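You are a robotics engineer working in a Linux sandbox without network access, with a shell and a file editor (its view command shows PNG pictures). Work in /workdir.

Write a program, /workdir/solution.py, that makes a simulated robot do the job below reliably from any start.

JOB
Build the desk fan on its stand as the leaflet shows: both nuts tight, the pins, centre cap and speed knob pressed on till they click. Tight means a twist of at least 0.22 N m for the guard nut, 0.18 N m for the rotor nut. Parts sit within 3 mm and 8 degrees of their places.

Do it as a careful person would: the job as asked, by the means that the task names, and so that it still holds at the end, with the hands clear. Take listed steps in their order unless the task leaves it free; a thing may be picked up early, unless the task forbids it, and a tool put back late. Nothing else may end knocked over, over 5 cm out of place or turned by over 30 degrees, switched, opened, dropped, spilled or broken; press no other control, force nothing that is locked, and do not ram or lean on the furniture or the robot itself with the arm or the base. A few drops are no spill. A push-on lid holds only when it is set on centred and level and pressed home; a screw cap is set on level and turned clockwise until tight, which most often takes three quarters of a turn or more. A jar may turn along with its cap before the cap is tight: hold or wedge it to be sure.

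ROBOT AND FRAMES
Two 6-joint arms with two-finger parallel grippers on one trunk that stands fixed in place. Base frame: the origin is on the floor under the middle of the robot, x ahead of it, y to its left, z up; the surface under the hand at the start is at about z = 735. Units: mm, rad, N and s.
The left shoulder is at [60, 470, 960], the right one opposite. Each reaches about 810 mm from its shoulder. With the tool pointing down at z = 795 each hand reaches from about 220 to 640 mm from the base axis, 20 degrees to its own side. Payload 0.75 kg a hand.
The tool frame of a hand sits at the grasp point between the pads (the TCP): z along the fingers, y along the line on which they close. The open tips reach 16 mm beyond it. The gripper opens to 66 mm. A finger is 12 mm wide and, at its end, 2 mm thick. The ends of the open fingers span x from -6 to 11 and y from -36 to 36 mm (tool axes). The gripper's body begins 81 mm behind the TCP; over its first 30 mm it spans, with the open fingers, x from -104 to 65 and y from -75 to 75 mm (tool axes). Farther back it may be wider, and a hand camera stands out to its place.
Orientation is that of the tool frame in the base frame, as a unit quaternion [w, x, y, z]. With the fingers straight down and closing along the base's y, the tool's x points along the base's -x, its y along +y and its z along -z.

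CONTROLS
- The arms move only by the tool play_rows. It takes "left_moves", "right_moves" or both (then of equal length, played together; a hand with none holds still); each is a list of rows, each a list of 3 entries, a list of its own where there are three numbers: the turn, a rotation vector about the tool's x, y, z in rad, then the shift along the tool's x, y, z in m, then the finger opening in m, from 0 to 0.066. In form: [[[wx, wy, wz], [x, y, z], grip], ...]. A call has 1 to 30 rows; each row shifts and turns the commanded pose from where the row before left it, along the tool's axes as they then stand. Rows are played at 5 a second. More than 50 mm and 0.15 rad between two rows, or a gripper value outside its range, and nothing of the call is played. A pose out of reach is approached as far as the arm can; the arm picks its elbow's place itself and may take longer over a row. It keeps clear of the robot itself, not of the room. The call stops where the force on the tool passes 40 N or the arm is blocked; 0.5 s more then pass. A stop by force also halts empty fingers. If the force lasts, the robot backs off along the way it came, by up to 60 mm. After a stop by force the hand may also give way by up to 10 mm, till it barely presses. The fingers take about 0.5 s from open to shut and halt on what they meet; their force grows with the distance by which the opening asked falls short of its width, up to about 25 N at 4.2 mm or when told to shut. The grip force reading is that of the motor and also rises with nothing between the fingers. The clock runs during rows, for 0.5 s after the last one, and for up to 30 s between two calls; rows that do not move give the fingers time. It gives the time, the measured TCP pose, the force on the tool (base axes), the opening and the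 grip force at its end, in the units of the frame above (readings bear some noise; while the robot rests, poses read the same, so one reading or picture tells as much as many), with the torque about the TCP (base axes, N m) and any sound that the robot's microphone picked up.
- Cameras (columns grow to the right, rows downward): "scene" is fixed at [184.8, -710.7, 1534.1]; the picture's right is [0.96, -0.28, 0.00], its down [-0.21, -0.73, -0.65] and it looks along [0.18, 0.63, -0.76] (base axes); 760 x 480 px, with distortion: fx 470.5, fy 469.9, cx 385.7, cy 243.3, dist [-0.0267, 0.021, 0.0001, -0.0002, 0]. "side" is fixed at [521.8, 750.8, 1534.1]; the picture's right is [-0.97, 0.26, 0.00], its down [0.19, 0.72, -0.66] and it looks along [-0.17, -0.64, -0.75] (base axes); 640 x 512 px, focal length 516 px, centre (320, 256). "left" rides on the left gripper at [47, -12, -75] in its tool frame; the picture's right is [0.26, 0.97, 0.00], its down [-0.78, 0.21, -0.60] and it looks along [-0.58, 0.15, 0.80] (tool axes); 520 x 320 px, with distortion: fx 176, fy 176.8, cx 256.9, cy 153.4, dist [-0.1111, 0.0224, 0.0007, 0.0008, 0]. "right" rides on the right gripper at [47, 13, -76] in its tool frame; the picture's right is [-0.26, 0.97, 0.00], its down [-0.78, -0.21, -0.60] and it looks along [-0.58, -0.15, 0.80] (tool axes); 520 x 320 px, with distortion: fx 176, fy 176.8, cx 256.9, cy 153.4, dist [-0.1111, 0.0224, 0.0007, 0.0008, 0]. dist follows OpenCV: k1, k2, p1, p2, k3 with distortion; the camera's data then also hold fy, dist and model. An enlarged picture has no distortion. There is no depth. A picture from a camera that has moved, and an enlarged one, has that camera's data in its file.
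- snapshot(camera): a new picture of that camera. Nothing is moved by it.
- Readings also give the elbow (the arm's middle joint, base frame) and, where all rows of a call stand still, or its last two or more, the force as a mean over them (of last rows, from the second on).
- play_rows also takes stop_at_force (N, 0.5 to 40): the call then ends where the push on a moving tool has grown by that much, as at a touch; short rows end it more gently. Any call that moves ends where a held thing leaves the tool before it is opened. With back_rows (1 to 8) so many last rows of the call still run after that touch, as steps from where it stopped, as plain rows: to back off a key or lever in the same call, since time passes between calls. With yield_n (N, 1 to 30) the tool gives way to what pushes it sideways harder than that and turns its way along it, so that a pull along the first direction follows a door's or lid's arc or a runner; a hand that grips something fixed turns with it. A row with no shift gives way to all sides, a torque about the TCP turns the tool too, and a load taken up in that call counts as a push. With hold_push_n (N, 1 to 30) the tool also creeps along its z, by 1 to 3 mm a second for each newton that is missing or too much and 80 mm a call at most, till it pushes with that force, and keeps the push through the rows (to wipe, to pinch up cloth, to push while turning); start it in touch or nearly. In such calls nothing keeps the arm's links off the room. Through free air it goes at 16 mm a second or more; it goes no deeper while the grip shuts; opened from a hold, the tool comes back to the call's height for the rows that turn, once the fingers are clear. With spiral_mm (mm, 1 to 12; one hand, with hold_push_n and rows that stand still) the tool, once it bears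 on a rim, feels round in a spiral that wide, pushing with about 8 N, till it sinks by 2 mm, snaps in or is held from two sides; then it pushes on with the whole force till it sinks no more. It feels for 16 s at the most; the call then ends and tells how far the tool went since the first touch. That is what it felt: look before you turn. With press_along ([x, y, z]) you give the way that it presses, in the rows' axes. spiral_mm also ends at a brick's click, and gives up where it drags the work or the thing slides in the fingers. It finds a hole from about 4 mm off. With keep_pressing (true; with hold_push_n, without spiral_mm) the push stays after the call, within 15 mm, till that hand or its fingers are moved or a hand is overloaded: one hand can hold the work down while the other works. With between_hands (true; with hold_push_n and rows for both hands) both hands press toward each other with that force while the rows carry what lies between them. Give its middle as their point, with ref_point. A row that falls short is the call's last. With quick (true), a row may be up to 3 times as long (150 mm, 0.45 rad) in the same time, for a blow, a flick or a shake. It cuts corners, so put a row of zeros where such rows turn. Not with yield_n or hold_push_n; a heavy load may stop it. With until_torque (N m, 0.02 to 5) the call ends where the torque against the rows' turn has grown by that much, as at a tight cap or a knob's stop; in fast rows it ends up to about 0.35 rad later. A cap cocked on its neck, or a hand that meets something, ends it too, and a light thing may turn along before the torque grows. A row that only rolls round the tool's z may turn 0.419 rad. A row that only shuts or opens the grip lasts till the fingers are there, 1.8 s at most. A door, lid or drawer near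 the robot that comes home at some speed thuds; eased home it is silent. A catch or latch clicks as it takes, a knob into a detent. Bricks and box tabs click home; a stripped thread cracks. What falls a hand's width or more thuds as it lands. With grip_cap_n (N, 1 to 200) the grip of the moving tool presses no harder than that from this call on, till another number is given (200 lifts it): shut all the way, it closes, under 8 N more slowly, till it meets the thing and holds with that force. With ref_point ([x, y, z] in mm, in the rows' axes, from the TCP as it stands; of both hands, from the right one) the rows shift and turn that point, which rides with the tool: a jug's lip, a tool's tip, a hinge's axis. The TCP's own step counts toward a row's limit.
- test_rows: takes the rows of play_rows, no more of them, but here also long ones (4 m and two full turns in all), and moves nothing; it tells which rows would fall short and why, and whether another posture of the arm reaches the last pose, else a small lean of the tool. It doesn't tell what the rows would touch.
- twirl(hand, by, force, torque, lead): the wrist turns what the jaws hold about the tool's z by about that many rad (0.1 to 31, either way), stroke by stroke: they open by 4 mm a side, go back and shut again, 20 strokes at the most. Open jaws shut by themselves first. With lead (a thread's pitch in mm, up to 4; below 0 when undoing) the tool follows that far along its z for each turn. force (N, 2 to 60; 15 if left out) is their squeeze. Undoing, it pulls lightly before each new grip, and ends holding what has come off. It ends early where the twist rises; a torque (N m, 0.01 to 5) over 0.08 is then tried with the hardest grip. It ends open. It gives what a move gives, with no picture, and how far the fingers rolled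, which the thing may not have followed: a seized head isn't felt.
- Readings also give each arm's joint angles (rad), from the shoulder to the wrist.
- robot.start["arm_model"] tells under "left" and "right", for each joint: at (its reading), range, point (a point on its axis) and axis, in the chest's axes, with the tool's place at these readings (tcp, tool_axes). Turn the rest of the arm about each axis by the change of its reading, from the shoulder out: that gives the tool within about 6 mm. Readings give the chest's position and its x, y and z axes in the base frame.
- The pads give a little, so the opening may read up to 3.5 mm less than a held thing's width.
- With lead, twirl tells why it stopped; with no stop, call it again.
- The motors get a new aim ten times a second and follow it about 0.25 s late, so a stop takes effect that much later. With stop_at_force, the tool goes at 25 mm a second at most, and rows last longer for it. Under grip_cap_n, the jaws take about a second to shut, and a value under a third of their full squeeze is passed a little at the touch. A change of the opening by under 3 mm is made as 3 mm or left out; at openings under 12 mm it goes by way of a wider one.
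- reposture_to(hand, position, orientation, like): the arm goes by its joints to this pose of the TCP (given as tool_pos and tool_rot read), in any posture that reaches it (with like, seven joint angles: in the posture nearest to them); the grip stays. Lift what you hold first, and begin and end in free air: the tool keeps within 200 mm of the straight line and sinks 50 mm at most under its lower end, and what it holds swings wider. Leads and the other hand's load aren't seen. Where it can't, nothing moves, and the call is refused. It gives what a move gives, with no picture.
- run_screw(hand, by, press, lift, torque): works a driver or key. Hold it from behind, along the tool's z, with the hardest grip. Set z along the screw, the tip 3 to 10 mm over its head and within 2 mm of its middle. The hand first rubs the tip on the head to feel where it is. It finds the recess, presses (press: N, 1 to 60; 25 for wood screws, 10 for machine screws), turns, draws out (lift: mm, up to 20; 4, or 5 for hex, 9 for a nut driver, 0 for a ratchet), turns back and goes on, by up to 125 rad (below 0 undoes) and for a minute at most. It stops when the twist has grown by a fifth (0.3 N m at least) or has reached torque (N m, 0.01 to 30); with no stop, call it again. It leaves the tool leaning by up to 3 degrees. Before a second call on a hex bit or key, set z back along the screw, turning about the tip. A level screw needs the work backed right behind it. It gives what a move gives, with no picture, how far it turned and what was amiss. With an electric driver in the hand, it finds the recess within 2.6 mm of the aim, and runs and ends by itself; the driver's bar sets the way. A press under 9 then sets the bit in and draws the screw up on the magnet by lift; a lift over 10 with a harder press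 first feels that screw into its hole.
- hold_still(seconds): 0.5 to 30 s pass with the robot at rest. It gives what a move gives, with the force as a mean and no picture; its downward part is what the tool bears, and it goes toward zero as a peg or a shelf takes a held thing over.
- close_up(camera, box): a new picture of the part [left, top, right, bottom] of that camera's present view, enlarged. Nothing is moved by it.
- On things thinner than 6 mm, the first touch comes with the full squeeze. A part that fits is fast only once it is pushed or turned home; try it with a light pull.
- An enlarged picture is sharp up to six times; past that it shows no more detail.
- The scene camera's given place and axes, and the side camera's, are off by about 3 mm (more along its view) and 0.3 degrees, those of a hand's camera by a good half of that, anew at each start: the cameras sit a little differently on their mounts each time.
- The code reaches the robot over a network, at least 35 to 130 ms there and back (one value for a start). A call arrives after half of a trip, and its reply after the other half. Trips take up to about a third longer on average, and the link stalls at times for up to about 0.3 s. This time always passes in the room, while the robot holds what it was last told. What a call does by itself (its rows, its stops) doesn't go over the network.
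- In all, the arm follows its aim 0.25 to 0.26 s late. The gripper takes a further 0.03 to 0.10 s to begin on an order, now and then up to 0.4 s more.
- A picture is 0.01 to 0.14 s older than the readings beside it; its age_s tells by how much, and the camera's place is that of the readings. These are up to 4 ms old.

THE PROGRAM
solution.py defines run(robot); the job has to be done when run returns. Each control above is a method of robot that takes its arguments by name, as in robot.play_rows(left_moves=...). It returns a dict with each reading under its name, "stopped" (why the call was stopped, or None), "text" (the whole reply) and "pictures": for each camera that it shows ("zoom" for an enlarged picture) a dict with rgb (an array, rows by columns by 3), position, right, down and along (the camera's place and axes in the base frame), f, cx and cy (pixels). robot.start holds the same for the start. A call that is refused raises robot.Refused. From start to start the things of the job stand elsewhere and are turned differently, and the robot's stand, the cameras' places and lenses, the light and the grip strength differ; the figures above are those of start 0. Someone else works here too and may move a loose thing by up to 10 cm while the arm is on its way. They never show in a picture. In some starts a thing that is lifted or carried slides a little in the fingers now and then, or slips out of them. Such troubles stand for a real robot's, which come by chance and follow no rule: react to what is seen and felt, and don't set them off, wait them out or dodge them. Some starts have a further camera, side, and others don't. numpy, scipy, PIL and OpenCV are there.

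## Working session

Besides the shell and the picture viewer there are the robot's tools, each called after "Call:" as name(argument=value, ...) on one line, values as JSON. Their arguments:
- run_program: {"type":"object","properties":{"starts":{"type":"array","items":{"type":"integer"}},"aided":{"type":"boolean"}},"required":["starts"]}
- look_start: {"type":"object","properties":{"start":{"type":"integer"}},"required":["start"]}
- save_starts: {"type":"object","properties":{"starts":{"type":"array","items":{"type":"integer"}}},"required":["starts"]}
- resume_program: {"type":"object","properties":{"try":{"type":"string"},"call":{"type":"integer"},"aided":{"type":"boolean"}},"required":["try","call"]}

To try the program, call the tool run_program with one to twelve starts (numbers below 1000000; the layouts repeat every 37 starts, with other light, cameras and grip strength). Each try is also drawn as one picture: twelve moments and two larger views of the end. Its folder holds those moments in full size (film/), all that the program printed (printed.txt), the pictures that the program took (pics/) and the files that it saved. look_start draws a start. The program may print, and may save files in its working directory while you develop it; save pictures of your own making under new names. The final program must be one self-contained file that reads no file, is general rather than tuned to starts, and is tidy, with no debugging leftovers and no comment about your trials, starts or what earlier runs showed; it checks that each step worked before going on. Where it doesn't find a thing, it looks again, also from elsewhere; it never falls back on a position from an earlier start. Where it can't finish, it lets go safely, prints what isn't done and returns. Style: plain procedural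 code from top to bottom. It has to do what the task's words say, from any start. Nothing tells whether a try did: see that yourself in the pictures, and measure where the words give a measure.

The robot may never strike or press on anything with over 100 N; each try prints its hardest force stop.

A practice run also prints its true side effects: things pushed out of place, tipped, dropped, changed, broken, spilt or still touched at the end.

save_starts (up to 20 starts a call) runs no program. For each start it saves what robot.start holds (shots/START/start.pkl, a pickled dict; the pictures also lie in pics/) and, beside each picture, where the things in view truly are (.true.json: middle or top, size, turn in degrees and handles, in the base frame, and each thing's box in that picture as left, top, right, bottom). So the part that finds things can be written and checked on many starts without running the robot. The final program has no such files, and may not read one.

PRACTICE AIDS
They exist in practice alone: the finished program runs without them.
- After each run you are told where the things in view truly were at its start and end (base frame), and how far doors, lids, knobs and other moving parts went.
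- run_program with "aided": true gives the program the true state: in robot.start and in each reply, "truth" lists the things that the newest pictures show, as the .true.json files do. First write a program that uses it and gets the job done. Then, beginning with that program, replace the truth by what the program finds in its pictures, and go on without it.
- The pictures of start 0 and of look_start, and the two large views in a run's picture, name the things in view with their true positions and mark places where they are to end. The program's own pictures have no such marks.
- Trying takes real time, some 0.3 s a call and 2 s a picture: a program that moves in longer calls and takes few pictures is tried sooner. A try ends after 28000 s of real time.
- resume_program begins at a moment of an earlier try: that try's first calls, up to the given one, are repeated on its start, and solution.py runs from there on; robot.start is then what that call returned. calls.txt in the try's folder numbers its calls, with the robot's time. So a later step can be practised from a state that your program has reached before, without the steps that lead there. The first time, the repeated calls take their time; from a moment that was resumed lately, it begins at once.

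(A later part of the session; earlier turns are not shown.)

```bash
cd /workdir/dev/src; cat 30_fitting.py 57_survey.py 65_finding.py
```

```text
# ---------------------------------------------------------------- fitting a shape's edges to pictures

def view_of(picture, pose=None):
    """A picture with its camera's pose (x right, y down, z along the view)."""
    if pose is None:
        axes = np.array([picture["right"], picture["down"], picture["along"]], float).T
        pose = frame(picture["position"], Rotation.from_matrix(axes).as_matrix())
    return {"rgb": picture["rgb"], "pose": pose, "f": picture["f"], "dist": picture.get("dist"),
            "centre": np.array([picture["cx"], picture["cy"]]) - 0.5, "size": np.array(picture["rgb"].shape[1::-1])}


def project(view, points):
    c = apply(inv(view["pose"]), points)
    xy = c[..., :2] / np.maximum(c[..., 2:], 5.0)
    if view["dist"] is not None:
        r2 = np.minimum((xy ** 2).sum(-1, keepdims=True), 4.0)
        xy = xy * (1 + view["dist"][0] * r2 + view["dist"][1] * r2 ** 2)
    return xy * view["f"] + view["centre"]


def in_view(view, uv, border=3):
    return ((uv > border) & (uv < view["size"] - 1 - border)).all(-1)


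def rays(view, uv):
    xy = (np.asarray(uv, float) - view["centre"]) / view["f"]
    return np.concatenate([xy, np.ones_like(xy[..., :1])], -1) @ view["pose"][:3, :3].T


def on_level(view, uv, z):
    eye, d = view["pose"][:3, 3], rays(view, uv)
    return eye + d * (z - eye[2]) / d[..., 2:]


def gradients(view):
    """Colour gradients relative to the brightness around them, and the strength that mere grain reaches."""
    if "gx" not in view:
        image = cv2.GaussianBlur(view["rgb"].astype(np.float32), (0, 0), 0.9)
        level = 32 * (cv2.blur(cv2.blur(image, (15, 15)), (15, 15)).mean(2, keepdims=True) + 40)
        view["gx"] = cv2.Scharr(image, -1, 1, 0) / level
        view["gy"] = cv2.Scharr(image, -1, 0, 1) / level
        strength = norm(view["gx"][::3, ::3], axis=2)
        view["grain"] = max(float(np.percentile(np.r_[strength[strength > 1e-6], 0], 40)), 0.003)
    return view["gx"], view["gy"], view["grain"]


def edge_distances(view):
    """For each of eight directions, every pixel's distance to the nearest edge of about that direction."""
    if "distance" not in view:
        gx, gy, grain = gradients(view)
        xx, yy, xy = (gx * gx).sum(2), (gy * gy).sum(2), (gx * gy).sum(2)
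        angle = 0.5 * np.arctan2(2 * xy, xx - yy)
        strength = np.minimum(np.sqrt(xx + yy) / grain, 300) * 100
        edges = cv2.Canny((strength * np.cos(angle)).astype(np.int16), (strength * np.sin(angle)).astype(np.int16),
                          330, 600, L2gradient=True) > 0
        view["distance"] = np.array([
            cv2.distanceTransform(np.uint8(~(edges & (abs(wrap(angle - k * PI / 8, PI)) < 0.36))), cv2.DIST_L2, 3)
            for k in range(8)])
    return view["distance"]


def sample(shape, X, view, screen=None, spacing=5.0, most=700):
    """Points on the shape's visible edges: place and direction in the shape's frame, and weight."""
    eye = apply(inv(X), view["pose"][:3, 3])
    edges = outline_from(shape, eye)
    a, b = project(view, apply(X, edges[:, :3])), project(view, apply(X, edges[:, 3:6]))
    near = ((np.maximum(a, b) > 0) & (np.minimum(a, b) < view["size"])).all(1) & (edges[:, 6] > 0)
    length = np.minimum(norm(a - b, axis=1), 800) * near * np.sqrt(edges[:, 6])
    total = np.cumsum(length)
    marks = np.arange(spacing / 2, total[-1], max(spacing, total[-1] / (3 * most)))
    index = np.searchsorted(total, marks)
    share = (1 - (total[index] - marks) / length[index])[:, None]
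    points = edges[index, :3] * (1 - share) + edges[index, 3:6] * share
    outer = apply(X, points)
    keep = np.flatnonzero(in_view(view, project(view, outer)) & (apply(inv(view["pose"]), outer)[:, 2] > 20))
    keep = keep[~hidden(shape, points[keep], eye)]
    if screen is not None:
        keep = keep[~hidden(screen, outer[keep], view["pose"][:3, 3], 0.3)]
    keep = keep[np.linspace(0, len(keep) - 1, min(most, len(keep))).astype(int)]
    index = index[keep]
    return {"P": points[keep], "D": unit(edges[index, 3:6] - edges[index, :3]), "w": np.sqrt(edges[index, 6]),
            "index": index, "share": share[keep]}


def imaged(marks, X, view):
    """Where the sampled points fall in the picture, their edges' normals, and how a nudge of X moves them."""
    points = apply(X, marks["P"])
    c = apply(inv(view["pose"]), points)
    depth = np.maximum(c[:, 2], 5.0)
    A = (np.eye(2, 3) - (c[:, :2] / depth[:, None])[:, :, None] * [0, 0, 1]) @ view["pose"][:3, :3].T
    A *= (view["f"] / depth)[:, None, None]
    tangent = unit(np.einsum("nij,nj->ni", A, marks["D"] @ X[:3, :3].T))
    J = np.concatenate([A, np.cross((points - X[:3, 3])[:, None], A)], 2)
    return c[:, :2] / depth[:, None] * view["f"] + view["centre"], tangent[:, ::-1] * [1, -1], J


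def nearest_edges(view, uv, normal, reach):
    """The offset of the likeliest edge along each normal, and how clear it is (0 to 1)."""
    gx, gy, grain = gradients(view)
    d = np.arange(-reach - 1, reach + 1.01, 0.5)
    slope = 0
    for aside in (-1.5, 0, 1.5):
        at = np.float32(uv[:, None] + d[:, None] * normal[:, None] + aside * (normal[:, ::-1] * [1, -1])[:, None])
        slope = slope + sum(cv2.remap(g, at, None, cv2.INTER_LINEAR) * normal[:, k, None, None]
                            for k, g in enumerate((gx, gy))) / 3
    g = cv2.GaussianBlur(norm(slope, axis=2), (3, 1), 0)
    before, here, after = g[:, :-2], g[:, 1:-1], g[:, 2:]
    clear = here ** 3 / (here ** 3 + (3.5 * grain) ** 3) * ((here >= before) & (here > after))
    k = (clear * here ** 0.3 * np.exp(-(d[1:-1] / reach) ** 2 * 1.5)).argmax(1)
    n = np.arange(len(uv))
    bend = np.minimum(before[n, k] - 2 * here[n, k] + after[n, k], -1e-9)
    return d[1:-1][k] + np.clip(0.25 * (before[n, k] - after[n, k]) / bend, -0.5, 0.5), clear[n, k]


def search(shape, X, cov, views, screen=None, tries=1500):
    """The pose near X, within cov, whose edges lie closest to edges in the pictures."""
    random = np.random.default_rng(0)
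    seen = [(view, sample(shape, X, view, screen, 4.0, 260 // len(views))) for view in views]
    seen = [(view, marks) for view, marks in seen if len(marks["w"]) > 3]
    if not seen:
        return X
    root = np.linalg.cholesky(cov + 1e-12 * np.eye(6))
    best, cloud = np.zeros(6), np.eye(6)
    for turn in range(6):
        z = best + random.standard_normal((tries * (3 if turn == 0 else 1), 6)) @ np.linalg.cholesky(cloud).T
        z[0] = best
        Y = nudged(X, root @ best)
        score, weight = 0, 0
        for view, marks in seen:
            uv, normal, J = imaged(marks, Y, view)
            shift = np.float32(J @ root).reshape(-1, 6) @ np.float32(z - best).T
            blur = np.clip(0.22 * np.sqrt((shift[:, :100] ** 2).mean()), 1.3, 9.0)
            u = np.clip(np.float32(uv[:, :1] + 0.5) + shift[0::2], 0, view["size"][0] - 1).astype(np.int32)
            v = np.clip(np.float32(uv[:, 1:] + 0.5) + shift[1::2], 0, view["size"][1] - 1).astype(np.int32)
            way = np.round(np.arctan2(normal[:, 1], normal[:, 0]) * 8 / PI).astype(int) % 8
            distance = edge_distances(view)[way[:, None], v, u]
            score = score + marks["w"] @ (1 / (1 + (distance / blur) ** 2))
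            weight += marks["w"].sum()
        order = np.argsort(0.002 * (z ** 2).sum(1) - score / weight)
        best = z[order[0]]
        away = z[order[:40]] - best
        cloud = 0.6 * away.T @ away / 40 + 0.04 * cloud
    return nudged(X, root @ best)


def refine(shape, X, prior, cov, views, screen=None, reaches=(5, 4, 3, 2.5, 2.5, 2.5)):
    """Least squares on the edge offsets. Gives the pose, what the pictures tell about it, and the share of the
    edges that was found."""
    stiffness = np.linalg.inv(cov + 1e-12 * np.eye(6))
    for turn, reach in enumerate(reaches):
        if turn in (0, 3):
            seen = [(view, sample(shape, X, view, screen)) for view in views]
        H, pull, found, count = np.zeros((6, 6)), np.zeros(6), 0.0, 0.0
        for view, marks in seen:
            if len(marks["w"]):
                uv, normal, J = imaged(marks, X, view)
                J = np.einsum("ni,nij->nj", normal, J)
                offset, clear = nearest_edges(view, uv, normal, reach)
                w = marks["w"] * clear / (1 + (offset / (0.3 * reach)) ** 2) ** 2
                H += (J.T * w) @ J / EDGE_NOISE ** 2
                pull += (J.T * w) @ offset / EDGE_NOISE ** 2
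                found += marks["w"] @ (clear * (abs(offset) < 1.3))
                count += marks["w"].sum()
        pull += H @ gap(prior, X)
        step = np.linalg.solve(H + stiffness, pull)
        X = nudged(prior, step)
    return {"pose": X, "info": H, "pull": pull, "match": found / max(count, 10.0), "count": count,
            "surprise": step @ stiffness @ step}


def fit(shape, X, cov, views, screen=None):
    """The better of the fits begun at X and at what a wide search finds."""
    fits = [refine(shape, Y, X, cov, views, screen) for Y in (X, search(shape, X, cov, views, screen))]
    return max(fits, key=lambda f: f["match"])


# ---------------------------------------------------------------- finding the parts on the table

CORNER, CELL, CELLS = np.array([150, -640]), np.array([350, 272]), (2, 5)  # the table is searched cell by cell
GRID = np.moveaxis(np.indices(CELL * CELLS), 0, -1) + CORNER
# kind: how many there are; a mark (place, ring radius, colour, radius and colour of a ring around it); yaws to try
LOOKS = {"stand": (1, (0, 0, 96), 15, "dark", 31, "white", np.arange(18) * 20),
         "rear guard": (1, (0, 0, 43), 89, "white", 116, "wood", np.arange(6) * 15),
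         "front guard": (1, (0, 0, 16), 89, "white", 116, "wood", np.arange(6) * 15),
         "rack": (1, (0, 0, 18), 14, "black", 72, "wood", np.arange(9) * 20),
         "cover": (1, (0, 0, 15), 21, "teal", 36, "wood", [0]),
         "blade": (4, (40, -5, 9), 12, "teal", 30, "wood", np.arange(12) * 30),
         "cap": (1, (0, 0, 10), 14, "teal", 26, "wood", [0]),
         "hub": (1, (0, 0, 18), 22, "white", 36, "wood", np.arange(3) * 30),
         "guard nut": (1, (0, 0, 12), 21, "grey", 34, "wood", [0]),
         "rotor nut": (1, (0, 0, 18), 9, "grey", 21, "wood", np.arange(8) * 45),
         "knob": (1, (0, 0, 15), 9, "black", 20, "wood", np.arange(8) * 45),
         "spacer": (1, (0, 0, 7), 7.5, "brass", 17, "wood", np.arange(8) * 45),
         "pin": (4, (0, 0, 6), 3.5, "orange", 14, "wood", np.arange(8) * 45)}


def grown(mask, by):
    return cv2.distanceTransform(np.uint8(~mask), cv2.DIST_L2, 3) <= by * 1.001


def top_view(camera, eye, tiles):
    """The tiles as one picture that looks straight down from the eye, with a pixel for each mm of the table."""
    points = np.dstack([GRID, np.full(GRID.shape[:2], JOB.table + 8)])
    rgb, inmost = np.zeros(points.shape, np.uint8), np.zeros(GRID.shape[:2])
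    for tile in tiles:
        uv = np.float32(project(tile, points))
        inside = np.minimum(uv, tile["size"] - 1 - uv).min(-1)
        rgb[inside > inmost] = np.maximum(cv2.remap(tile["rgb"], uv, None, cv2.INTER_LINEAR), 1)[inside > inmost]
        inmost = np.maximum(inmost, inside)
    masks = colours_in(rgb)
    bare = masks["wood"] & masks["bright"]
    if camera == "scene":
        JOB.edge = CORNER[0] + np.argmax(bare.mean(1) > 0.4 * bare.mean(1).max())
    return dict(masks, filled=grown(~bare, 2), camera=camera, rgb=rgb, size=(CELL * CELLS)[::-1], dist=None,
                pose=frame(eye, np.array([[0, 1, 0], [1, 0, 0], [0, 0, -1]])), f=eye[2] - JOB.table - 8,
                centre=(eye[:2] - CORNER)[::-1])


def scan(camera):
    view, tiles = whole_view(camera), []
    eye = view["pose"][:3, 3]
    for cell in np.ndindex(CELLS):
        (x0, y0), (x1, y1) = CORNER + CELL * cell, CORNER + CELL * cell + CELL
        corners = rectangle(x0, x1, y0, y1, JOB.table + 8)
        if camera not in HANDS or norm(corners.mean(0) - eye) < 560:
            tiles.append(zoom(camera, corners, 2))
    return top_view(camera, eye, [tile for tile in tiles if tile])


def colours_in(rgb):
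    """A mask for each colour, judged against the table's wood so that the light and the camera do not matter."""
    r, g, b = np.moveaxis(np.log(cv2.blur(np.float32(rgb), (3, 3)) + 6), -1, 0)
    warm = (r - g > 0.06) & (b - g < -0.15) & (g > 3.7)
    red, blue, light = (x - np.median(np.r_[x[warm], 0]) for x in (r - g, b - g, g))
    plain = (abs(red + 0.25) < 0.13) & (blue > 0.22) & (rgb[..., 1] > 0)
    return {"wood": (abs(red) < 0.1) & (abs(blue) < 0.18) & (light > -1.1),
            "teal": (red < -0.45) & (abs(blue - 0.32) < 0.17), "brass": (blue < -0.2) & (red < 0.3),
            "orange": (red > 0.2) & (blue < 0.05) & (blue > -2.8 * red),
            "white": plain & (light > 0.22), "dark": plain & (light < 0.22),
            "grey": plain & (abs(light + 0.15) < 0.45), "black": plain & (light < -0.35), "bright": light > -0.5}


def ring_mean(mask, radius):
    n = int(radius + 3)
    kernel = np.float32(np.maximum(2 - abs(np.hypot(*np.mgrid[-n:n + 1, -n:n + 1]) - radius), 0))
    return cv2.filter2D(np.float32(mask), -1, kernel / kernel.sum(), borderType=cv2.BORDER_CONSTANT)


def lowered(kind, X):
    """X raised or lowered till a part of this kind touches the table."""
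    return raised(X, JOB.table - apply(X, SHAPES[kind]["edges"][:, :3])[:, 2].min())


def restings(kind):
    """How a part may rest on the table, the usual way first. A pin lies and the others stand."""
    ups = np.array([(1, 0, 0) if kind == "pin" else (0, 0, 1), *FALLEN.get(kind, ())], float)
    poses = [frame(R=rot(righting(up))) for up in ups]
    return [lowered(kind, X) if lean_of(X) else upright(z=JOB.table) for X in poses]


def has_fallen(kind, X):
    return lean_of(X) > lean_of(restings(kind)[0]) + 30 * DEG


def trial_poses(kind):
    """The poses from which a part is searched for, with its mark over the origin. None has fallen before the work."""
    _, mark, *_, yaws = LOOKS[kind]
    return [upright(yaw=yaw * DEG) @ moved(X, -apply(X, mark) * (1, 1, 0))
            for X in restings(kind)[:1 if JOB.ground is None else None]
            for yaw in (yaws[:1] if kind in ROUND and abs(X[2, 2]) > 0.9 else yaws)]


def marks_in(view, kind):
    """Where the kind's mark shows in the top view, the clearest first."""
    _, mark, inner, colour, outer, around, _ = LOOKS[kind]
    z = apply(restings(kind)[0], mark)[2]
    scale = view["f"] / (view["pose"][2, 3] - z)
    inside, outside = ring_mean(view[colour], inner * scale), ring_mean(view[around], outer * scale)
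    score = cv2.GaussianBlur(inside * (0.4 + outside), (0, 0), 2)
    peaks = (score == cv2.dilate(score, np.ones((int(min(outer, 30)) | 1,) * 2))) & (inside > 0.4) & (outside > 0.22)
    return on_level(view, np.argwhere(peaks)[np.argsort(-score[peaks]), ::-1], z)


def pose_at(view, kind, seed, screen):
    """The best fit of a part of that kind that has its mark near the seed, if about half of it shows."""
    _, mark, *_, yaws = LOOKS[kind]
    reach, turn = (28, 28, 1.5) if kind == "rack" else (5, 5, 1.5), np.ptp(yaws[:2]) / 2.5 + 0.1
    fits = []
    for X in trial_poses(kind):
        arm = X[:3, :3] @ mark
        X, cov = frame(seed - arm, X[:3, :3]), carried(spread(reach, (0.4, 0.4, turn)), -arm)
        start = search(SHAPES[kind], X, cov, [view], screen, 400)
        found = refine(SHAPES[kind], start, X, cov * 2, [view], screen, (4, 3, 2.5, 2.5))
        shown, whole = (sample(SHAPES[kind], found["pose"], view, cover, 1.5)["P"] for cover in (screen, None))
        u, v = np.round(project(view, apply(found["pose"], shown))).astype(int).T
        filled = view["filled"][v, u].sum() / max(len(u), len(whole) / 2, 1)
        fits.append(dict(found, match=found["match"] * filled ** 2 * (0.85 if has_fallen(kind, X) else 1)))
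    return max(fits, key=lambda f: f["match"] * min(f["count"], 20))


def sightings(view, kind, wanted, taken):
    """Up to so many poses of parts of that kind in the top view, apart from the taken pairs of shape and pose."""
    screen, seeds = joined(*taken, *robot_parts(view["camera"])), marks_in(view, kind)
    seeds = seeds[(distances(joined(*taken), seeds) > 4) & (seeds[:, 0] > JOB.edge - 25)]
    found = []
    for seed in seeds[:wanted + 4]:
        if all(norm(apply(f["pose"], LOOKS[kind][1]) - seed) > 20 for f in found):
            f = pose_at(view, kind, seed, screen)
            say("  seed", kind, seed.round(), round(f["match"], 2), round(f["count"]))  # dev
            found += [f] if f["match"] > 0.6 and f["count"] > 10 else []
        if sum(f["match"] > 0.8 for f in found) == wanted:
            break
    return [f["pose"] for f in sorted(found, key=lambda f: -f["match"])[:wanted]]


# ---------------------------------------------------------------- surveying the table

ON_TABLE = spread((1e3, 1e3, 0.1), (0.05, 0.05, 1e3))
PATROL = ((400, -0.95), (380, -0.45), (260, -0.2), (470, -0.7), (470, -0.2), (330, 0.15), (300, -1.1))


def names_of(kind):
    count = LOOKS[kind][0]
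    return [kind] if count == 1 else [f"{kind} {k + 1}" for k in range(count)]


def rest_on_table(name):
    """Takes in that the part rests on the table, in the way that is nearest to its pose."""
    X, kind = where(name), NODES[name]["kind"]
    spin = upright(yaw=-np.arctan2(X[2, 1], X[2, 0]) * (kind in ROUND))
    rest = max((Y @ spin for Y in restings(kind)), key=lambda Y: Y[2, :3] @ X[2, :3])
    tip = righting(X[:3, :3] @ rest[2, :3])
    loosen(name, spread(abs(rest[2, 3] - X[2, 3]), norm(tip) / DEG) * (norm(tip) > 6 * DEG))
    pose = frame((*X[:2, 3], rest[2, 3]), rot(tip) @ X[:3, :3])
    pin_down(name, None, pose, ON_TABLE if abs(rest[2, 2]) > 0.99 else spread((1e3, 1e3, 0.2), (2, 2, 1e3)))
    NODES[name]["rest"] = where(name)


def spotted(name, kind, X, camera):
    """Takes in that the camera has shown the part at X."""
    eye = where(camera + " camera")
    sight = unit(apply(inv(eye), X[:3, 3]))
    cov = spread(1.5, 5)
    cov[:3, :3] += np.outer(sight, sight) * 20 ** 2
    if name not in NODES:
        add_node(name, None, X, cov, kind=kind)
    put_node(name, camera + " camera", inv(eye) @ X, cov)
    hang(name, None)
    rest_on_table(name)
    NODES[name]["unsure"] = kind in FALLEN and JOB.ground is not None


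def search_near(camera, name, reach, least):
    """Searches round about for a thing on the table, with all that is on it. Gives whether it fits better in a new
    pose than in the old one."""
    X, (_, mark, *_, yaws), shape = where(name), LOOKS[NODES[name]["kind"]], shape_of(name)
    view = zoom(camera, corners_of(name), 3 * reach)
    if view is None:
        return False
    if name == "stand":
        shape = joined(*[(shape_of(other), inv(X) @ where(other)) for other in [name] + mounted()])
    middle, screen = apply(X, mark) * (1, 1, 0), joined(*robot_parts(camera))
    cov = spread((reach, reach, 1.5), (0.5, 0.5, np.ptp(yaws[:2]) / 2.5 + 0.1))
    fits = [refine(shape, X, X, spread(1.5, 1), [view], screen)]
    fits += [fit(shape, moved(Y, middle), cov, [view], screen) for Y in trial_poses(NODES[name]["kind"])]
    worth = np.array([(found["match"] - 0.5) * min(found["count"], 120) for found in fits])
    best = fits[worth.argmax()]
    say("SEARCH", name, camera, "old m%.2f n%d" % (fits[0]["match"], fits[0]["count"]), "best m%.2f n%d" % (best["match"], best["count"]), gap(X, best["pose"])[:3], "lean %d" % (lean_of(best["pose"]) / DEG))  # dev
    seen(name, dict(view), shape, dict(best, surprise=0), screen, True, X)  # dev
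    if best["match"] > least and best["count"] > 40 and worth.max() > 1.25 * worth[0]:
        spotted(name, NODES[name]["kind"], best["pose"], camera)
        return True
    return False


def top_views():
    """Views of the table, first from the fixed cameras and then from the hands; the arms keep out of them."""
    for hand in HANDS:
        park(hand)
    for camera in fixed_cameras():
        yield scan(camera)
    for (radius, heading), hand in itertools.product(PATROL, HANDS):
        park(other_hand(hand))
        travel(hand, swung(hand, radius, heading), 66)
        yield scan(hand)


def find(names):
    """Searches the table for these parts, from as many places as it takes. Gives those that it did not find."""
    missing = list(names)
    for view in top_views():
        for kind in LOOKS:
            wanted = [name for name in names_of(kind) if name in missing]
            taken = [(shape_of(name), where(name)) for name in parts() if name not in missing]
            for name, X in zip(wanted, sightings(view, kind, len(wanted), taken) if wanted else ()):
                spotted(name, kind, X, view["camera"])
                missing.remove(name)
        if not missing:
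            break
    return missing


def calibrate(hand):
    """Learns how the arm's readings err, by looking at the stand and the guards from several postures."""
    park(other_hand(hand))
    for name, turn, height in (("stand", 0.5, 220), ("stand", -0.5, 280), ("guard", 0.0, 160)):
        if name == "guard":
            name = min(("rear guard", "front guard"), key=lambda n: norm(where(n)[:3, 3] - SHOULDER[hand]))
        target = where(name)[:3, 3]
        heading = np.arctan2(*(target - SHOULDER[hand])[1::-1]) + turn
        poses = [pointing(apply(upright(*target, heading), (-back, 0, height)), heading, tilt * DEG)
                 for back, tilt in ((90, 0), (140, 10), (200, 15), (270, 25), (340, 30))]
        things = obstacles(hand, standing())
        for T in poses:
            if arm_cost(hand, T, 0) < 1.5 and crowding(hand, T, 66, things, 0) < 0.1:
                travel(hand, T)
                for large in (name, *sorted({"stand", "rear guard", "front guard"} - {name})):
                    look(hand, large)
                break


def map_ground(view):
    """Notes where the table is bare or has only parts on it, and the leaflet's board behind them."""
    free, first = np.uint8(view["wood"]), JOB.edge - CORNER[0]
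    sure = free.copy()
    for name in parts():
        outline = cv2.convexHull(np.int32(project(view, corners_of(name))))
        cv2.fillConvexPoly(free, outline, 1)
        cv2.polylines(free, [outline], True, 1, 14)
        cv2.fillConvexPoly(sure, footprint(shape_of(name), where(name)), 1)
    free = cv2.medianBlur(free, 5)
    free[:first] = 0
    bulky = cv2.morphologyEx(np.uint8((view["rgb"][..., 0] > 0) & (free == 0)), cv2.MORPH_OPEN, np.ones((25, 25)))
    bulky |= cv2.morphologyEx(bulky, cv2.MORPH_CLOSE, np.ones((1, 220))) & (1 - sure)  # where a part hides the board
    free[first + 300:] &= 1 - bulky[first + 300:]
    JOB.ground, behind = free, bulky[first + 300:, ::20]
    foot = np.where(behind.any(0) & (free[first:first + 300, ::20].mean(0) > 0.5), behind.argmax(0), np.nan)
    for k in np.flatnonzero(abs(np.diff(foot)) < 8):
        wall = new_shape()
        add_block(wall, rectangle(0, 20, -5, 25, 0), (70, 0, 290))
        JOB.walls.append((wall, upright(JOB.edge + 300 + foot[k:k + 2].min(), CORNER[1] + 20 * k, JOB.table)))


def survey():
    for hand in HANDS:
        find_own_fingers(hand)
    large = ["stand", "rear guard", "front guard"]
    missing = find(large)
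    if missing:
        raise Trouble("could not find the " + ", ".join(missing))
    for camera, name in itertools.product(fixed_cameras(), large):
        look(camera, name)
    for hand in HANDS:
        calibrate(hand)
    find([name for kind in LOOKS for name in names_of(kind) if name not in large])
    for hand in HANDS:
        park(hand)
    map_ground(scan("scene"))
```

```bash
cd /workdir/dev/src; cat 60_planning.py 70_handling.py
```

```text
# ---------------------------------------------------------------- planning grips and ways

# kind: the width between the fingers, the height of the fingertips on the part, and the gap at each open finger
GRIPS = {"stand": (32, 101, 8), "knob": (26, 6, 7), "rear guard": (4, 34, 8), "guard nut": (50, 7.5, 7),
         "spacer": (20, 4, 7), "hub": (52, 8, 7), "blade": (11, 18, 6), "cover": (52, 7, 7),
         "rotor nut": (28, 7.5, 7), "front guard": (44, 53, 8), "pin": (13, 4.2, 6), "cap": (38, 3.5, 7)}
TILTS = (0, 15, 28, 38, 47)
# on a lying pin: the fingers' turn from square across it, their roll about it, their place along it, and the width
LYING_GRIPS = ((0, 0, 7, 13), (0, -11, 7, 13), (0, 11, 7, 13), (90, 0, -1, 25), (-22, 0, 6, 16), (22, 0, 6, 16),
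               (-70, 0, -1, 25), (70, 0, -1, 25))
LYING_TILTS = (-36, -28, -18, -9, 0, 9, 18, 28, 36, 45)
RELAY = 1.5  # what it costs to put a part down on its way and take it anew


def tips_at(p, yaw, tilt):
    """The tool's pose with the lower corner of its fingertips at the height of p."""
    return pointing(np.add(p, (0, 0, 4 * abs(np.sin(tilt)))), yaw, tilt) @ frame(-TIP)


def platform():
    shape = new_shape()
    add_block(shape, rectangle(-100, 182, -600, 600, SHOULDER["left"][2] - 228), (0, 0, 100))
    return shape


def robot_body(hand):
    """The robot's platform, the arm's own foot, and the place where the other arm is parked."""
    shape, (x, y, z) = platform(), SHOULDER[hand]
    add_disc(shape, z - 128, z - 50, 110, x=x, y=y)
    add_disc(shape, z - 50, z + 50, 62, x=x, y=y)
    add_block(shape, rectangle(-50, 150, -y * 0.25, -y, JOB.table + 240), (0, 0, 330))
    return shape


def hand_balls(opening):
    """Balls (place and radius) that fill the hand, and points along the edges of the fingers' backs."""
    balls = [(x, side * (opening / 2 + y), z, r) for side in (-1, 1)
             for z, x0, x1, y, r in ((15, 0, 7.5, 1, 1), (9, -1.5, 8, 2.3, 2), (1, -3, 8.5, 4.3, 3),
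                                     (-9, -5, 9, 6.8, 4.7), (-22, -7, 10, 10, 7), (-42, -17, 16, 14, 10),
                                     (-65, -17, 16, 14, 10))
             for x in (x0, (x0 + x1) / 2, x1)]
    for corners in (finger_corners(opening, side) for side in (-1, 1)):
        balls += [(*point, 0) for k in (1, 3) for point in np.linspace(corners[k], corners[k + 4], 10)[2:]]
    balls += [(x, y, -97, 17) for x in (-16, 16) for y in (-60, -30, 0, 30, 60)]
    balls += [(50, y, -84, 16) for y in (-12, 12)] + [(x, y, -103, 22) for x in (-84, -50) for y in (-8, 8)]
    balls += [(-88, 0, -135, 28), (-45, 0, -135, 28), (0, 0, -135, 42), (0, 0, -185, 38)]
    return np.array(balls, float)


def distances(shape, points):
    """How far each point lies from the shape's solids."""
    t, out = shape["tubes"], np.full(len(points), 1e3)
    if len(t):
        axis, length = unit(t[:, 3:6] - t[:, :3]), norm(t[:, 3:6] - t[:, :3], axis=1)
        along = points @ axis.T - (t[:, :3] * axis).sum(1)
        square = (points ** 2).sum(1)[:, None] - 2 * points @ t[:, :3].T + (t[:, :3] ** 2).sum(1) - along ** 2
        radius = np.sqrt(np.maximum(square, 0))
        across = np.maximum(radius - t[:, 6:8].max(1), np.where(t[:, 8] > 0, t[:, 8] - radius, -1e3))
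        beyond = np.maximum(-along, along - length)
        outside = np.hypot(np.maximum(across, 0), np.maximum(beyond, 0))
        out = (outside + np.minimum(np.maximum(across, beyond), 0)).min(1)
    for planes in shape["blocks"]:
        out = np.minimum(out, (points @ planes[:, :3].T - planes[:, 3]).max(1))
    return out


def standing(*left_out):
    """The pairs of shape and pose of all things in the room."""
    return [(shape_of(name), where(name)) for name in parts() if name not in left_out] + JOB.walls


def when_pressing(things):
    """The aim of a hand that presses lies well below the hand, and it too has to keep clear of the platform."""
    return things + [(platform(), upright(z=30))]


def obstacles(hand, things):
    """What the hand must keep clear of: each thing's shape, the inverse of its pose, and its size."""
    return [(shape, inv(X), norm(shape["edges"][:, :3], axis=1).max())
            for shape, X in things + [(robot_body(hand), np.eye(4))]]


def room_around(balls, things, enough=30.0):
    """Each ball's distance to the nearest thing, as far as it is less than enough."""
    room = np.full(len(balls), enough)
    for shape, back, size in things:
        points = apply(back, balls[:, :3])
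        near = norm(points, axis=1) < size + balls[:, 3] + enough
        if near.any():
            room[near] = np.minimum(room[near], distances(shape, points[near]) - balls[near, 3])
    return room


def forearm_balls(hand, q):
    _, points, _ = linkage(hand, q)
    return np.c_[np.linspace(points[3], points[2], 6), np.full(6, 40.0)]


def arm_cost(hand, T, rise):
    """How awkward it is for the arm to come down by rise mm to each tool pose; infinite where it cannot."""
    low, high = joints_to(hand, T), joints_to(hand, raised(T, rise))
    elbow = np.minimum(low[..., 2], high[..., 2])
    roll = np.maximum(abs(low), abs(high))[..., [3, 5]].max(-1)
    cost = (12 * np.maximum(0.95 - elbow, 0) ** 2 + 4 * np.maximum(0.6 - low[..., 4], 0)
            + 20 * np.maximum(low[..., 1] - 1.1, 0) + 8 * np.maximum(roll - 2.5, 0)
            + 0.1 * abs(low[..., 5]) + 2 * np.arccos(np.clip(-T[..., 2, 2], -1, 1)) ** 2)
    return np.where(np.isnan(cost), np.inf, cost)


def crowding(hand, T, opening, things, rise):
    """How tight it is for the hand to come down by rise mm to T with its fingers so far open."""
    balls = hand_balls(opening)
    wanted = np.clip(2 + 0.12 * (15 - balls[:, 2]), 2, 14)
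    balls[:, :3] = apply(T, balls[:, :3])
    swept = [balls + (0, 0, z, 0) for z in np.linspace(0, rise, 4)]
    room = room_around(np.concatenate(swept + [forearm_balls(hand, joints_to(hand, T))]), things)
    beside = room[:4 * len(balls)].reshape(4, -1).min(0)
    beside = np.minimum(beside, balls[:, 2] - balls[:, 3] - JOB.table + 2 * (balls[:, 3] < 2.5))
    share = np.r_[beside / wanted, room[4 * len(balls):] / 15]
    least = np.r_[np.where(wanted < 7, 0.2, 0.5), np.full(6, 0.5)]
    return np.inf if (share < least).any() else 3 * max(1.6 - share.min(), 0) ** 2


def grips_on(kind, X):
    """The tool poses, in the part's frame, that hold it as it stands or lies at X, and the widths that they meet."""
    width, height, _ = GRIPS[kind]
    tilts, turns = np.array(TILTS) * DEG, np.arange(24) * PI / 12
    if has_fallen(kind, X):  # square across it, and from the side to which its top points
        x, y, z = apply(X, (0, 0, height))
        tools = [tips_at((x, y, max(z - 4, JOB.table + 3)), turn, tilt) for turn in turns for tilt in tilts[1:]]
        grips = [inv(X) @ T for T in tools if T[:2, 2] @ X[:2, 2] < 0.05]
        grips = [(G, width) for G in grips if abs(G[2, 1]) < 0.3 and (kind in ROUND or abs(G[0, 1]) > 0.85)]
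    elif lean_of(X) > 45 * DEG:
        heading, grips = np.arctan2(-X[1, 2], -X[0, 2]), []
        for (turn, roll, along, width), flip, tilt in itertools.product(LYING_GRIPS, (0, PI), LYING_TILTS):
            T = tips_at((*apply(X, (0, 0, along))[:2], JOB.table + 3), heading + turn * DEG + flip, tilt * DEG)
            grips.append((upright(yaw=roll * DEG) @ inv(X) @ T, width))
    elif kind == "blade":
        grips = [(tips_at((0, 0, height), k * PI / 2, tilt), (width, 6.4)[k % 2]) for k in range(4) for tilt in tilts]
    elif kind == "rear guard":
        grips = [(upright(yaw=turn) @ tips_at((89, 0, height), side * PI / 2, tilt), width)
                 for turn in turns[np.isin(np.arange(24) % 6, (0, 1, 5))] for side in (-1, 1) for tilt in tilts]
    else:
        centred = frame((2.5 * (kind in TIGHT), 0, 0))  # a nut's axis has to be that of the wrist
        grips = [(tips_at((0, 0, height), turn, tilt) @ centred, width) for turn in turns for tilt in tilts]
    return np.array([T for T, _ in grips]), np.array([w for _, w in grips], float)


def is_leaning(grips):
    """Whether the hand leans from the part's axis by more than a few degrees."""
    return grips[..., 2, 2] > -np.cos(5 * DEG)


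def holding_costs(poses, grips, openings, things, rise, head_start=0.0, span=np.inf):
    """The cost of each hand, pose of the part and grip. Only those are worked out that, with their head start,
    come within span of the best; the others count as infinite."""
    tools, known, things = poses[:, None] @ grips, {}, [obstacles(hand, things) for hand in HANDS]
    cost = np.array([arm_cost(hand, tools, rise) for hand in HANDS])
    for hand, T in JOB.tried:
        cost[HANDS.index(hand)] += 1.5 * (norm((tools - T)[..., :3, :] * [300, 300, 300, 1], axis=(-2, -1)) < 90)
    total, best, out = cost + head_start, np.inf, np.full(cost.shape, np.inf)
    for h, p, g in zip(*np.unravel_index(np.argsort(total, None), total.shape)):
        if total[h, p, g] >= best + span:
            break
        key = (h, openings[g], *np.round(tools[p, g, :3].ravel(), 1))
        if key not in known:
            known[key] = crowding(HANDS[h], tools[p, g], openings[g], things[h], rise)
        out[h, p, g] = cost[h, p, g] + known[key]
        best = min(best, total[h, p, g] + known[key])
    return out


def taking_costs(name, things):
    """The grips on the part, their widths, the openings for them, and the cost of each hand and grip."""
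    kind, X = NODES[name]["kind"], where(name)
    grips, widths = grips_on(kind, X)
    openings = np.minimum(widths + 2 * GRIPS[kind][2], 66)
    return grips, widths, openings, holding_costs(X[None], grips, openings, things + [(shape_of(name), X)], 35)


def easiest_grip(name, onward):
    """The best way to take the part; onward gives what else each hand and grip will cost."""
    grips, widths, openings, taking = taking_costs(name, standing(name))
    cost = taking + onward(grips)
    if cost.min() == np.inf:
        raise Trouble(f"no way to take hold of the {name}")
    h, _, g = np.unravel_index(cost.argmin(), cost.shape)
    return {"hand": HANDS[h], "grip": grips[g], "width": widths[g], "opening": openings[g]}


def easiest_approach(name, X, point, opening):
    """The hand, and its pose in the frame X on the part, with which this point of the tool is best brought there."""
    poses = np.array([pointing((0, 0, 0), turn * PI / 12, tilt * DEG) @ frame(np.negative(point))
                      for turn in range(24) for tilt in TILTS])
    cost = holding_costs(X[None], poses, np.full(len(poses), opening), when_pressing(standing(name)), 20)
    cost += np.array([[[0.7 * is_parked(hand)]] for hand in HANDS])
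    if cost.min() == np.inf:
        raise Trouble(f"no way to get at the {name}")
    h, _, g = np.unravel_index(cost.argmin(), cost.shape)
    say("PLAN approach", HANDS[h], "cost %.2f" % cost.min(), np.arccos(-poses[g][2, 2]) / DEG)  # dev
    return HANDS[h], poses[g]


def footprint(shape, X):
    """The outline of a thing on the table's map."""
    return cv2.convexHull(np.int32(apply(X, shape["edges"][:, :3])[:, 1::-1] - CORNER[::-1]))


def free_spots(name, X):
    """Poses in which the part could rest on the table the way it does at X, and what each adds to the cost."""
    free = JOB.ground.copy()
    for shape, Y in standing(name) + JOB.planned:
        cv2.fillConvexPoly(free, footprint(shape, Y), 0)
    (v, u), radius = cv2.minEnclosingCircle(footprint(shape_of(name), X))
    middle = np.r_[CORNER + (u, v), 0]
    room = cv2.distanceTransform(free, cv2.DIST_L2, 3)[::25, ::25] - radius
    places, room = np.c_[GRID[::25, ::25][room > 14], np.zeros((room > 14).sum())], room[room > 14]
    turns = np.array([upright(yaw=k * PI / 6) @ moved(X, -middle) for k in range(12)])
    detour = 0.001 * norm((places - where(name)[:3, 3])[:, :2], axis=1) + 0.02 * np.maximum(40 - room, 0)
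    return (frame(places)[:, None] @ turns).reshape(-1, 4, 4), np.repeat(detour, len(turns))


def plan(name, goals, rise, straight=False, aside=False, relay=RELAY):
    """The easiest way to take the part to one of the goals, or to a spot on the table if it is easier to go on
    from there (with aside, in any case). With straight, a grip along its axis is wanted at the goal."""
    others = standing(name)
    grips, widths, openings, taking = taking_costs(name, others)
    askew = np.arcsin(np.minimum(abs(grips[:, 2, 1]), 1))
    taking += askew + 5 * np.sin(2 * askew)
    unfit = np.where(askew > 0.1, np.inf, 2 * RELAY * (straight & is_leaning(grips)))
    putting = holding_costs(goals, grips, widths + 8, [] if aside else when_pressing(others), rise, unfit, 6) + unfit

    def best_of(total, poses, final):
        h, p, g = np.unravel_index(total.argmin(), total.shape)
        return {"cost": total.min(), "hand": HANDS[h], "grip": grips[g], "width": widths[g], "opening": openings[g],
                "goal": poses[p], "index": p, "final": final}

    best, onward = best_of(taking + putting + (np.inf if aside else 0), goals, True), putting.min(1, keepdims=True)
    if best["cost"] <= taking.min() + onward.min() + relay:
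        return best
    spots, detour = free_spots(name, NODES[name]["rest"])
    reach = np.array([arm_cost(hand, spots[:, None] @ grips, 35) for hand in HANDS])
    for onward in (onward, onward.min(0, keepdims=True)):  # failing all else, the other hand goes on from there
        least = (taking + reach).min((0, 2)) + (reach + onward).min((0, 2)) + detour + relay
        for k in np.argsort(least)[:400]:
            if least[k] + 0.3 >= best["cost"]:
                break
            spot = spots[k:k + 1]
            second = (holding_costs(spot, grips, openings, others + JOB.planned, 35, onward, 0) + onward).min()
            first = holding_costs(spot, grips, openings, others, 35, taking + second, 0) + taking
            best = min(best, best_of(first + second + detour[k] + relay, spot, False), key=lambda way: way["cost"])
        if best["cost"] < np.inf:
            break
    return best


def held_by(hand):
    return next((name for name in parts() if NODES[name]["parent"] == hand), None)


def way_is_clear(hand, path, opening, things, margin):
    balls, load = hand_balls(opening), held_by(hand)
    if load:
        points = apply(NODES[load]["pose"], skin_of(shape_of(load)))
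        balls = np.r_[balls, np.c_[points, np.zeros(len(points))]]
    for a, b in zip(path, path[1:]):
        swept = []
        for q in np.linspace(a, b, 2 + int(norm(b - a) / 0.04)):
            swept += [np.c_[apply(true_tool(hand, q), balls[:, :3]), balls[:, 3]], forearm_balls(hand, q)]
        swept = np.concatenate(swept)
        if min(room_around(swept, things).min(), (swept[:, 2] - swept[:, 3]).min() - JOB.table) < margin:
            return False
    return True


def skin_of(shape):
    """Some points spread over the shape."""
    edges = shape["edges"]
    total = np.cumsum(norm(edges[:, :3] - edges[:, 3:6], axis=1) + 1e-6)
    marks = np.linspace(0, total[-1], 120, endpoint=False)
    index = np.searchsorted(total, marks)
    share = ((total[index] - marks) / np.diff(total, prepend=0)[index])[:, None]
    return edges[index, :3] * share + edges[index, 3:6] * (1 - share)


def column(hand, T, rise):
    """Joint readings from T up by rise. Where the arm gets too short, the tool leans toward it or the column ends."""
    path, toward = [], unit(np.cross((0, 0, 1), SHOULDER[hand] - T[:3, 3]))
    for z in np.linspace(0, rise, 1 + int(np.ceil(rise / 25))):
        leaning = [nudged(T, np.r_[0, 0, z, lean * DEG * toward]) for lean in range(1 + int(z / 4))]
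        q = joints_to(hand, np.array(leaning), 0.06 * (z < 30))
        if not np.isnan(q).all():
            path.append(q[np.nanargmax(np.minimum(q[:, 2], 0.65))])
        elif path:
            break
    return path


def travel(hand, T, opening=None):
    """Goes up, across and down to T, as low as is clear."""
    start, things = where(hand), obstacles(hand, standing(held_by(hand)))
    widest = max(ARMS[hand]["opening"], opening or 0)
    path_through(hand, [T])
    if norm(gap(start, T) * [1, 1, 0, 60, 60, 60]) < 14:
        return slide_to(hand, T, 12, opening, rest=1)
    home = joints_to(hand, pointing((350, 290 * SIDE[hand], JOB.table + 330), -0.55 * SIDE[hand], 20 * DEG))
    for margin, via in itertools.product((14, 5), ([], [home])):
        for level in np.arange(min(start[2, 3], T[2, 3]), JOB.table + 380, 20):
            rising = [ARMS[hand]["q"]] + column(hand, start, max(level - start[2, 3], 0))[1:]
            sinking = column(hand, T, max(level - T[2, 3], 0))[::-1]
            if way_is_clear(hand, rising[-1:] + via + sinking[:1], widest, things, margin):
                return follow(hand, rising[1:] + via + sinking, opening, rest=1)
    raise Trouble(f"no clear way for the {hand} arm")


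def swung(hand, radius, heading):
    """A tool pose high over the table, so far from the shoulder and turned so far outward."""
    shoulder = upright(*SHOULDER[hand][:2], JOB.table, heading * SIDE[hand])
    return shoulder @ pointing((radius, 0, 260))


def parking(hand):
    """The arm is folded over the robot's own stand, or turned outward if it hides less of the table from there."""
    poses, eye = [swung(hand, 230, heading) for heading in (-PI / 2, PI / 4)], CAMERAS["scene"]["pose"][:3, 3]
    table = np.mgrid[230:620:30, -450:451:30, JOB.table:JOB.table + 1].reshape(3, -1).T
    inward, outward = (hidden(arm_shape(hand, joints_for(hand, T)), table, eye).mean() for T in poses)
    return poses[int(inward > outward + 0.1)]


def is_parked(hand):
    return norm(gap(where(hand), parking(hand))[:3]) < 40


def park(hand):
    if not is_parked(hand):
        travel(hand, parking(hand))


def other_hand(hand):
    return HANDS[1 - HANDS.index(hand)]


# ---------------------------------------------------------------- taking parts and putting them down

def look_at_load(hand, name):
    """Looks how the part sits in the fingers now. One that is held far from its middle tips more easily."""
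    arm = NODES[name]["pose"][:3, 3] - TIP
    slips = [carried(spread((mm, 0.1, mm), (deg / (2 if norm(arm) > 70 else 4), deg, deg / 4)), arm)
             for mm, deg in ((0.6, 1), (2.5, 5), (5, 14))]
    loosen(name, slips[0])
    return look(hand, name, *slips[1:], least=0.55)


def check_load(hand, name):
    if ARMS[hand]["width"] < 1 or not (look_at_load(hand, name) or NODES[name].get("hidden")):
        raise Trouble(f"the {name} is not in the hand as it should be")


def grasp(name, way):
    hand, grip = way["hand"], way["grip"]
    park(other_hand(hand))
    hover = max(35, corners_of(name)[:, 2].max() - apply(where(name) @ grip, TIP)[2] + 12)
    travel(hand, raised(where(name) @ grip, hover), way["opening"])
    loosen(name, on_top(1.5, 5 * (NODES[name]["kind"] in ("pin", "blade", "hub"))))
    found = look(hand, name, on_top(6, 20), least=0.58)
    doubtful = NODES[name]["parent"] is None and (not found or NODES[name]["kind"] == "pin" and found["match"] < 0.88)
    shifted = doubtful and search_near(hand, name, 8, 0.72)
    if shifted or not found:
        if not shifted and name != "stand":
            del NODES[name]
        raise Trouble(f"the {name} is not where it was")
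    slide_to(hand, raised(where(name) @ grip, hover - 22), 8, rest=1)
    look(hand, name, on_top(6, 20))
    slide_to(hand, where(name) @ grip, 5)
    settle(hand, where(name) @ grip, (1.2, 1.2, 1.5), TIP)
    if set_fingers(hand, 0, 4)["stopped"]:
        set_fingers(hand, 0, 4)
    say("grip", name, ARMS[hand]["width"], gap(where(hand), where(name) @ grip)[:3])  # dev
    if not -7 < ARMS[hand]["width"] - way["width"] < 2 or ARMS[hand]["width"] < 1:
        raise Trouble(f"the fingers did not close on the {name}")
    hang(name, hand)
    askew = abs(wrap(np.arcsin(np.clip(grip[2, 1], -1, 1)), PI / 2)) / DEG  # the fingers may turn it square by so much
    loosen(name, spread((0.7 + askew / 8, 2, 0.4), (2 + askew / 2, 1, 3 + askew)))


def take(name, way):
    grasp(name, way)
    slide_to(way["hand"], raised(where(way["hand"]), 28), 7, rest=1)
    check_load(way["hand"], name)


def draw_up(hand, rise):
    """Raises the hand. An arm that is still pressing down needs more than one go, unless it holds something."""
    top = where(hand)[2, 3] + rise
    for _ in range(1 if held_by(hand) else 3):
        path = column(hand, where(hand), top - where(hand)[2, 3])[1:] or [ARMS[hand]["q"]]
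        follow(hand, path, rest=1)
        if where(hand)[2, 3] > true_tool(hand, path[-1])[2, 3] - 8:
            break
        say("LOW", where(hand)[2, 3] - top)  # dev


def let_go(hand, name, parent, by=10):
    """Opens the fingers by so much and draws the hand up from the part, which stays with parent."""
    set_fingers(hand, min(ARMS[hand]["width"] + by, 66), 3)
    hang(name, parent)
    loosen(name, spread(1.2, 2))
    rebase(hand)
    draw_up(hand, max(corners_of(name)[:, 2].max() - apply(where(hand), TIP)[2], 0) + 22)


def lower(hand, name, X):
    travel(hand, raised(X @ inv(NODES[name]["pose"]), 18))
    look_at_load(hand, name)
    for _ in range(4):
        slide_to(hand, raised(X @ inv(NODES[name]["pose"]), -1.5), 4, rest=1)
        if where(name)[2, 3] - X[2, 3] < 0.7:
            break


def put_down(hand, name, X):
    lower(hand, name, X)
    let_go(hand, name, None)
    rest_on_table(name)
    look(hand, name, on_top(6, 20))


def spot_for(hand, name, X):
    """The nearest free spot where the hand can leave its part the way it rests at X, or just over such a spot if the
    fingers stand out; None if there is none."""
    spots, detour = free_spots(name, X)
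    grip, things = inv(NODES[name]["pose"]), obstacles(hand, standing(name) + JOB.planned)
    cost = arm_cost(hand, spots @ grip, 35) + detour
    for lift, k in itertools.product((0, 3, 6, 10, 16), np.argsort(cost)[:min(200, np.isfinite(cost).sum())]):
        T = raised(spots[k], lift) @ grip
        if arm_cost(hand, T, 35) < np.inf and crowding(hand, T, min(ARMS[hand]["width"] + 12, 66), things, 35) < 6:
            return raised(spots[k], lift)
    return None


def inspect(name):
    """Looks from close by how the part rests."""
    X = frame(corners_of(name).mean(0))
    hand, pose = easiest_approach(name, X, (-25, 0, 65), 66)
    park(other_hand(hand))
    travel(hand, X @ pose, 66)
    search_near(hand, name, 12, 0.68)
    NODES[name]["unsure"] = False


def turn_over(name):
    """Takes a fallen part with the hand leaning one way, and puts it down with the hand leaning the other way."""
    X = where(name)

    def swings(grips):
        return np.minimum(np.arccos(-(X @ grips)[..., 2, 2]) + 29 * DEG, lean_of(X))

    way = easiest_grip(name, lambda grips: 4 * (abs(grips[:, 2, 1]) - swings(grips)))
    hand = way["hand"]
    say("TURN", name, hand, X[2, :3], swings(way["grip"]) / DEG)  # dev
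    grasp(name, way)
    draw_up(hand, 30)
    swung_over = nudged(where(name), np.r_[0, 0, 0, swings(way["grip"]) * where(hand)[:3, 1]])
    spot = spot_for(hand, name, lowered(NODES[name]["kind"], swung_over))
    if spot is None:
        raise Trouble(f"no room to turn the {name} over")
    put_down(hand, name, spot)
    NODES[name]["unsure"] = True


def set_upright(name):
    """If the part may have fallen over, sees to it that it rests in its usual way."""
    for _ in range(4):
        if NODES[name].get("unsure"):
            inspect(name)
        if not has_fallen(NODES[name]["kind"], where(name)):
            return
        turn_over(name)
    raise Trouble(f"the {name} does not come upright")


def fetch(name, goals, rise, straight=False):
    """Gets the part into a hand that can take it to one of the goals, by way of the table if need be."""
    set_upright(name)
    for k in range(4):
        way = plan(name, goals, rise, straight, relay=RELAY * (1 + k))
        say("PLAN", name, way["hand"], "cost %.2f" % way["cost"], way["final"], way["goal"][:3, 3].round(), "tilt", (np.arccos(-0.999999 * np.array([(where(name) @ way["grip"])[2, 2], (way["goal"] @ way["grip"])[2, 2]])) / DEG).round())  # dev
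        if way["cost"] == np.inf:
            break
        take(name, way)
        if way["final"]:
            return way
        put_down(way["hand"], name, way["goal"])
    raise Trouble(f"no way to bring the {name} to its place")
```

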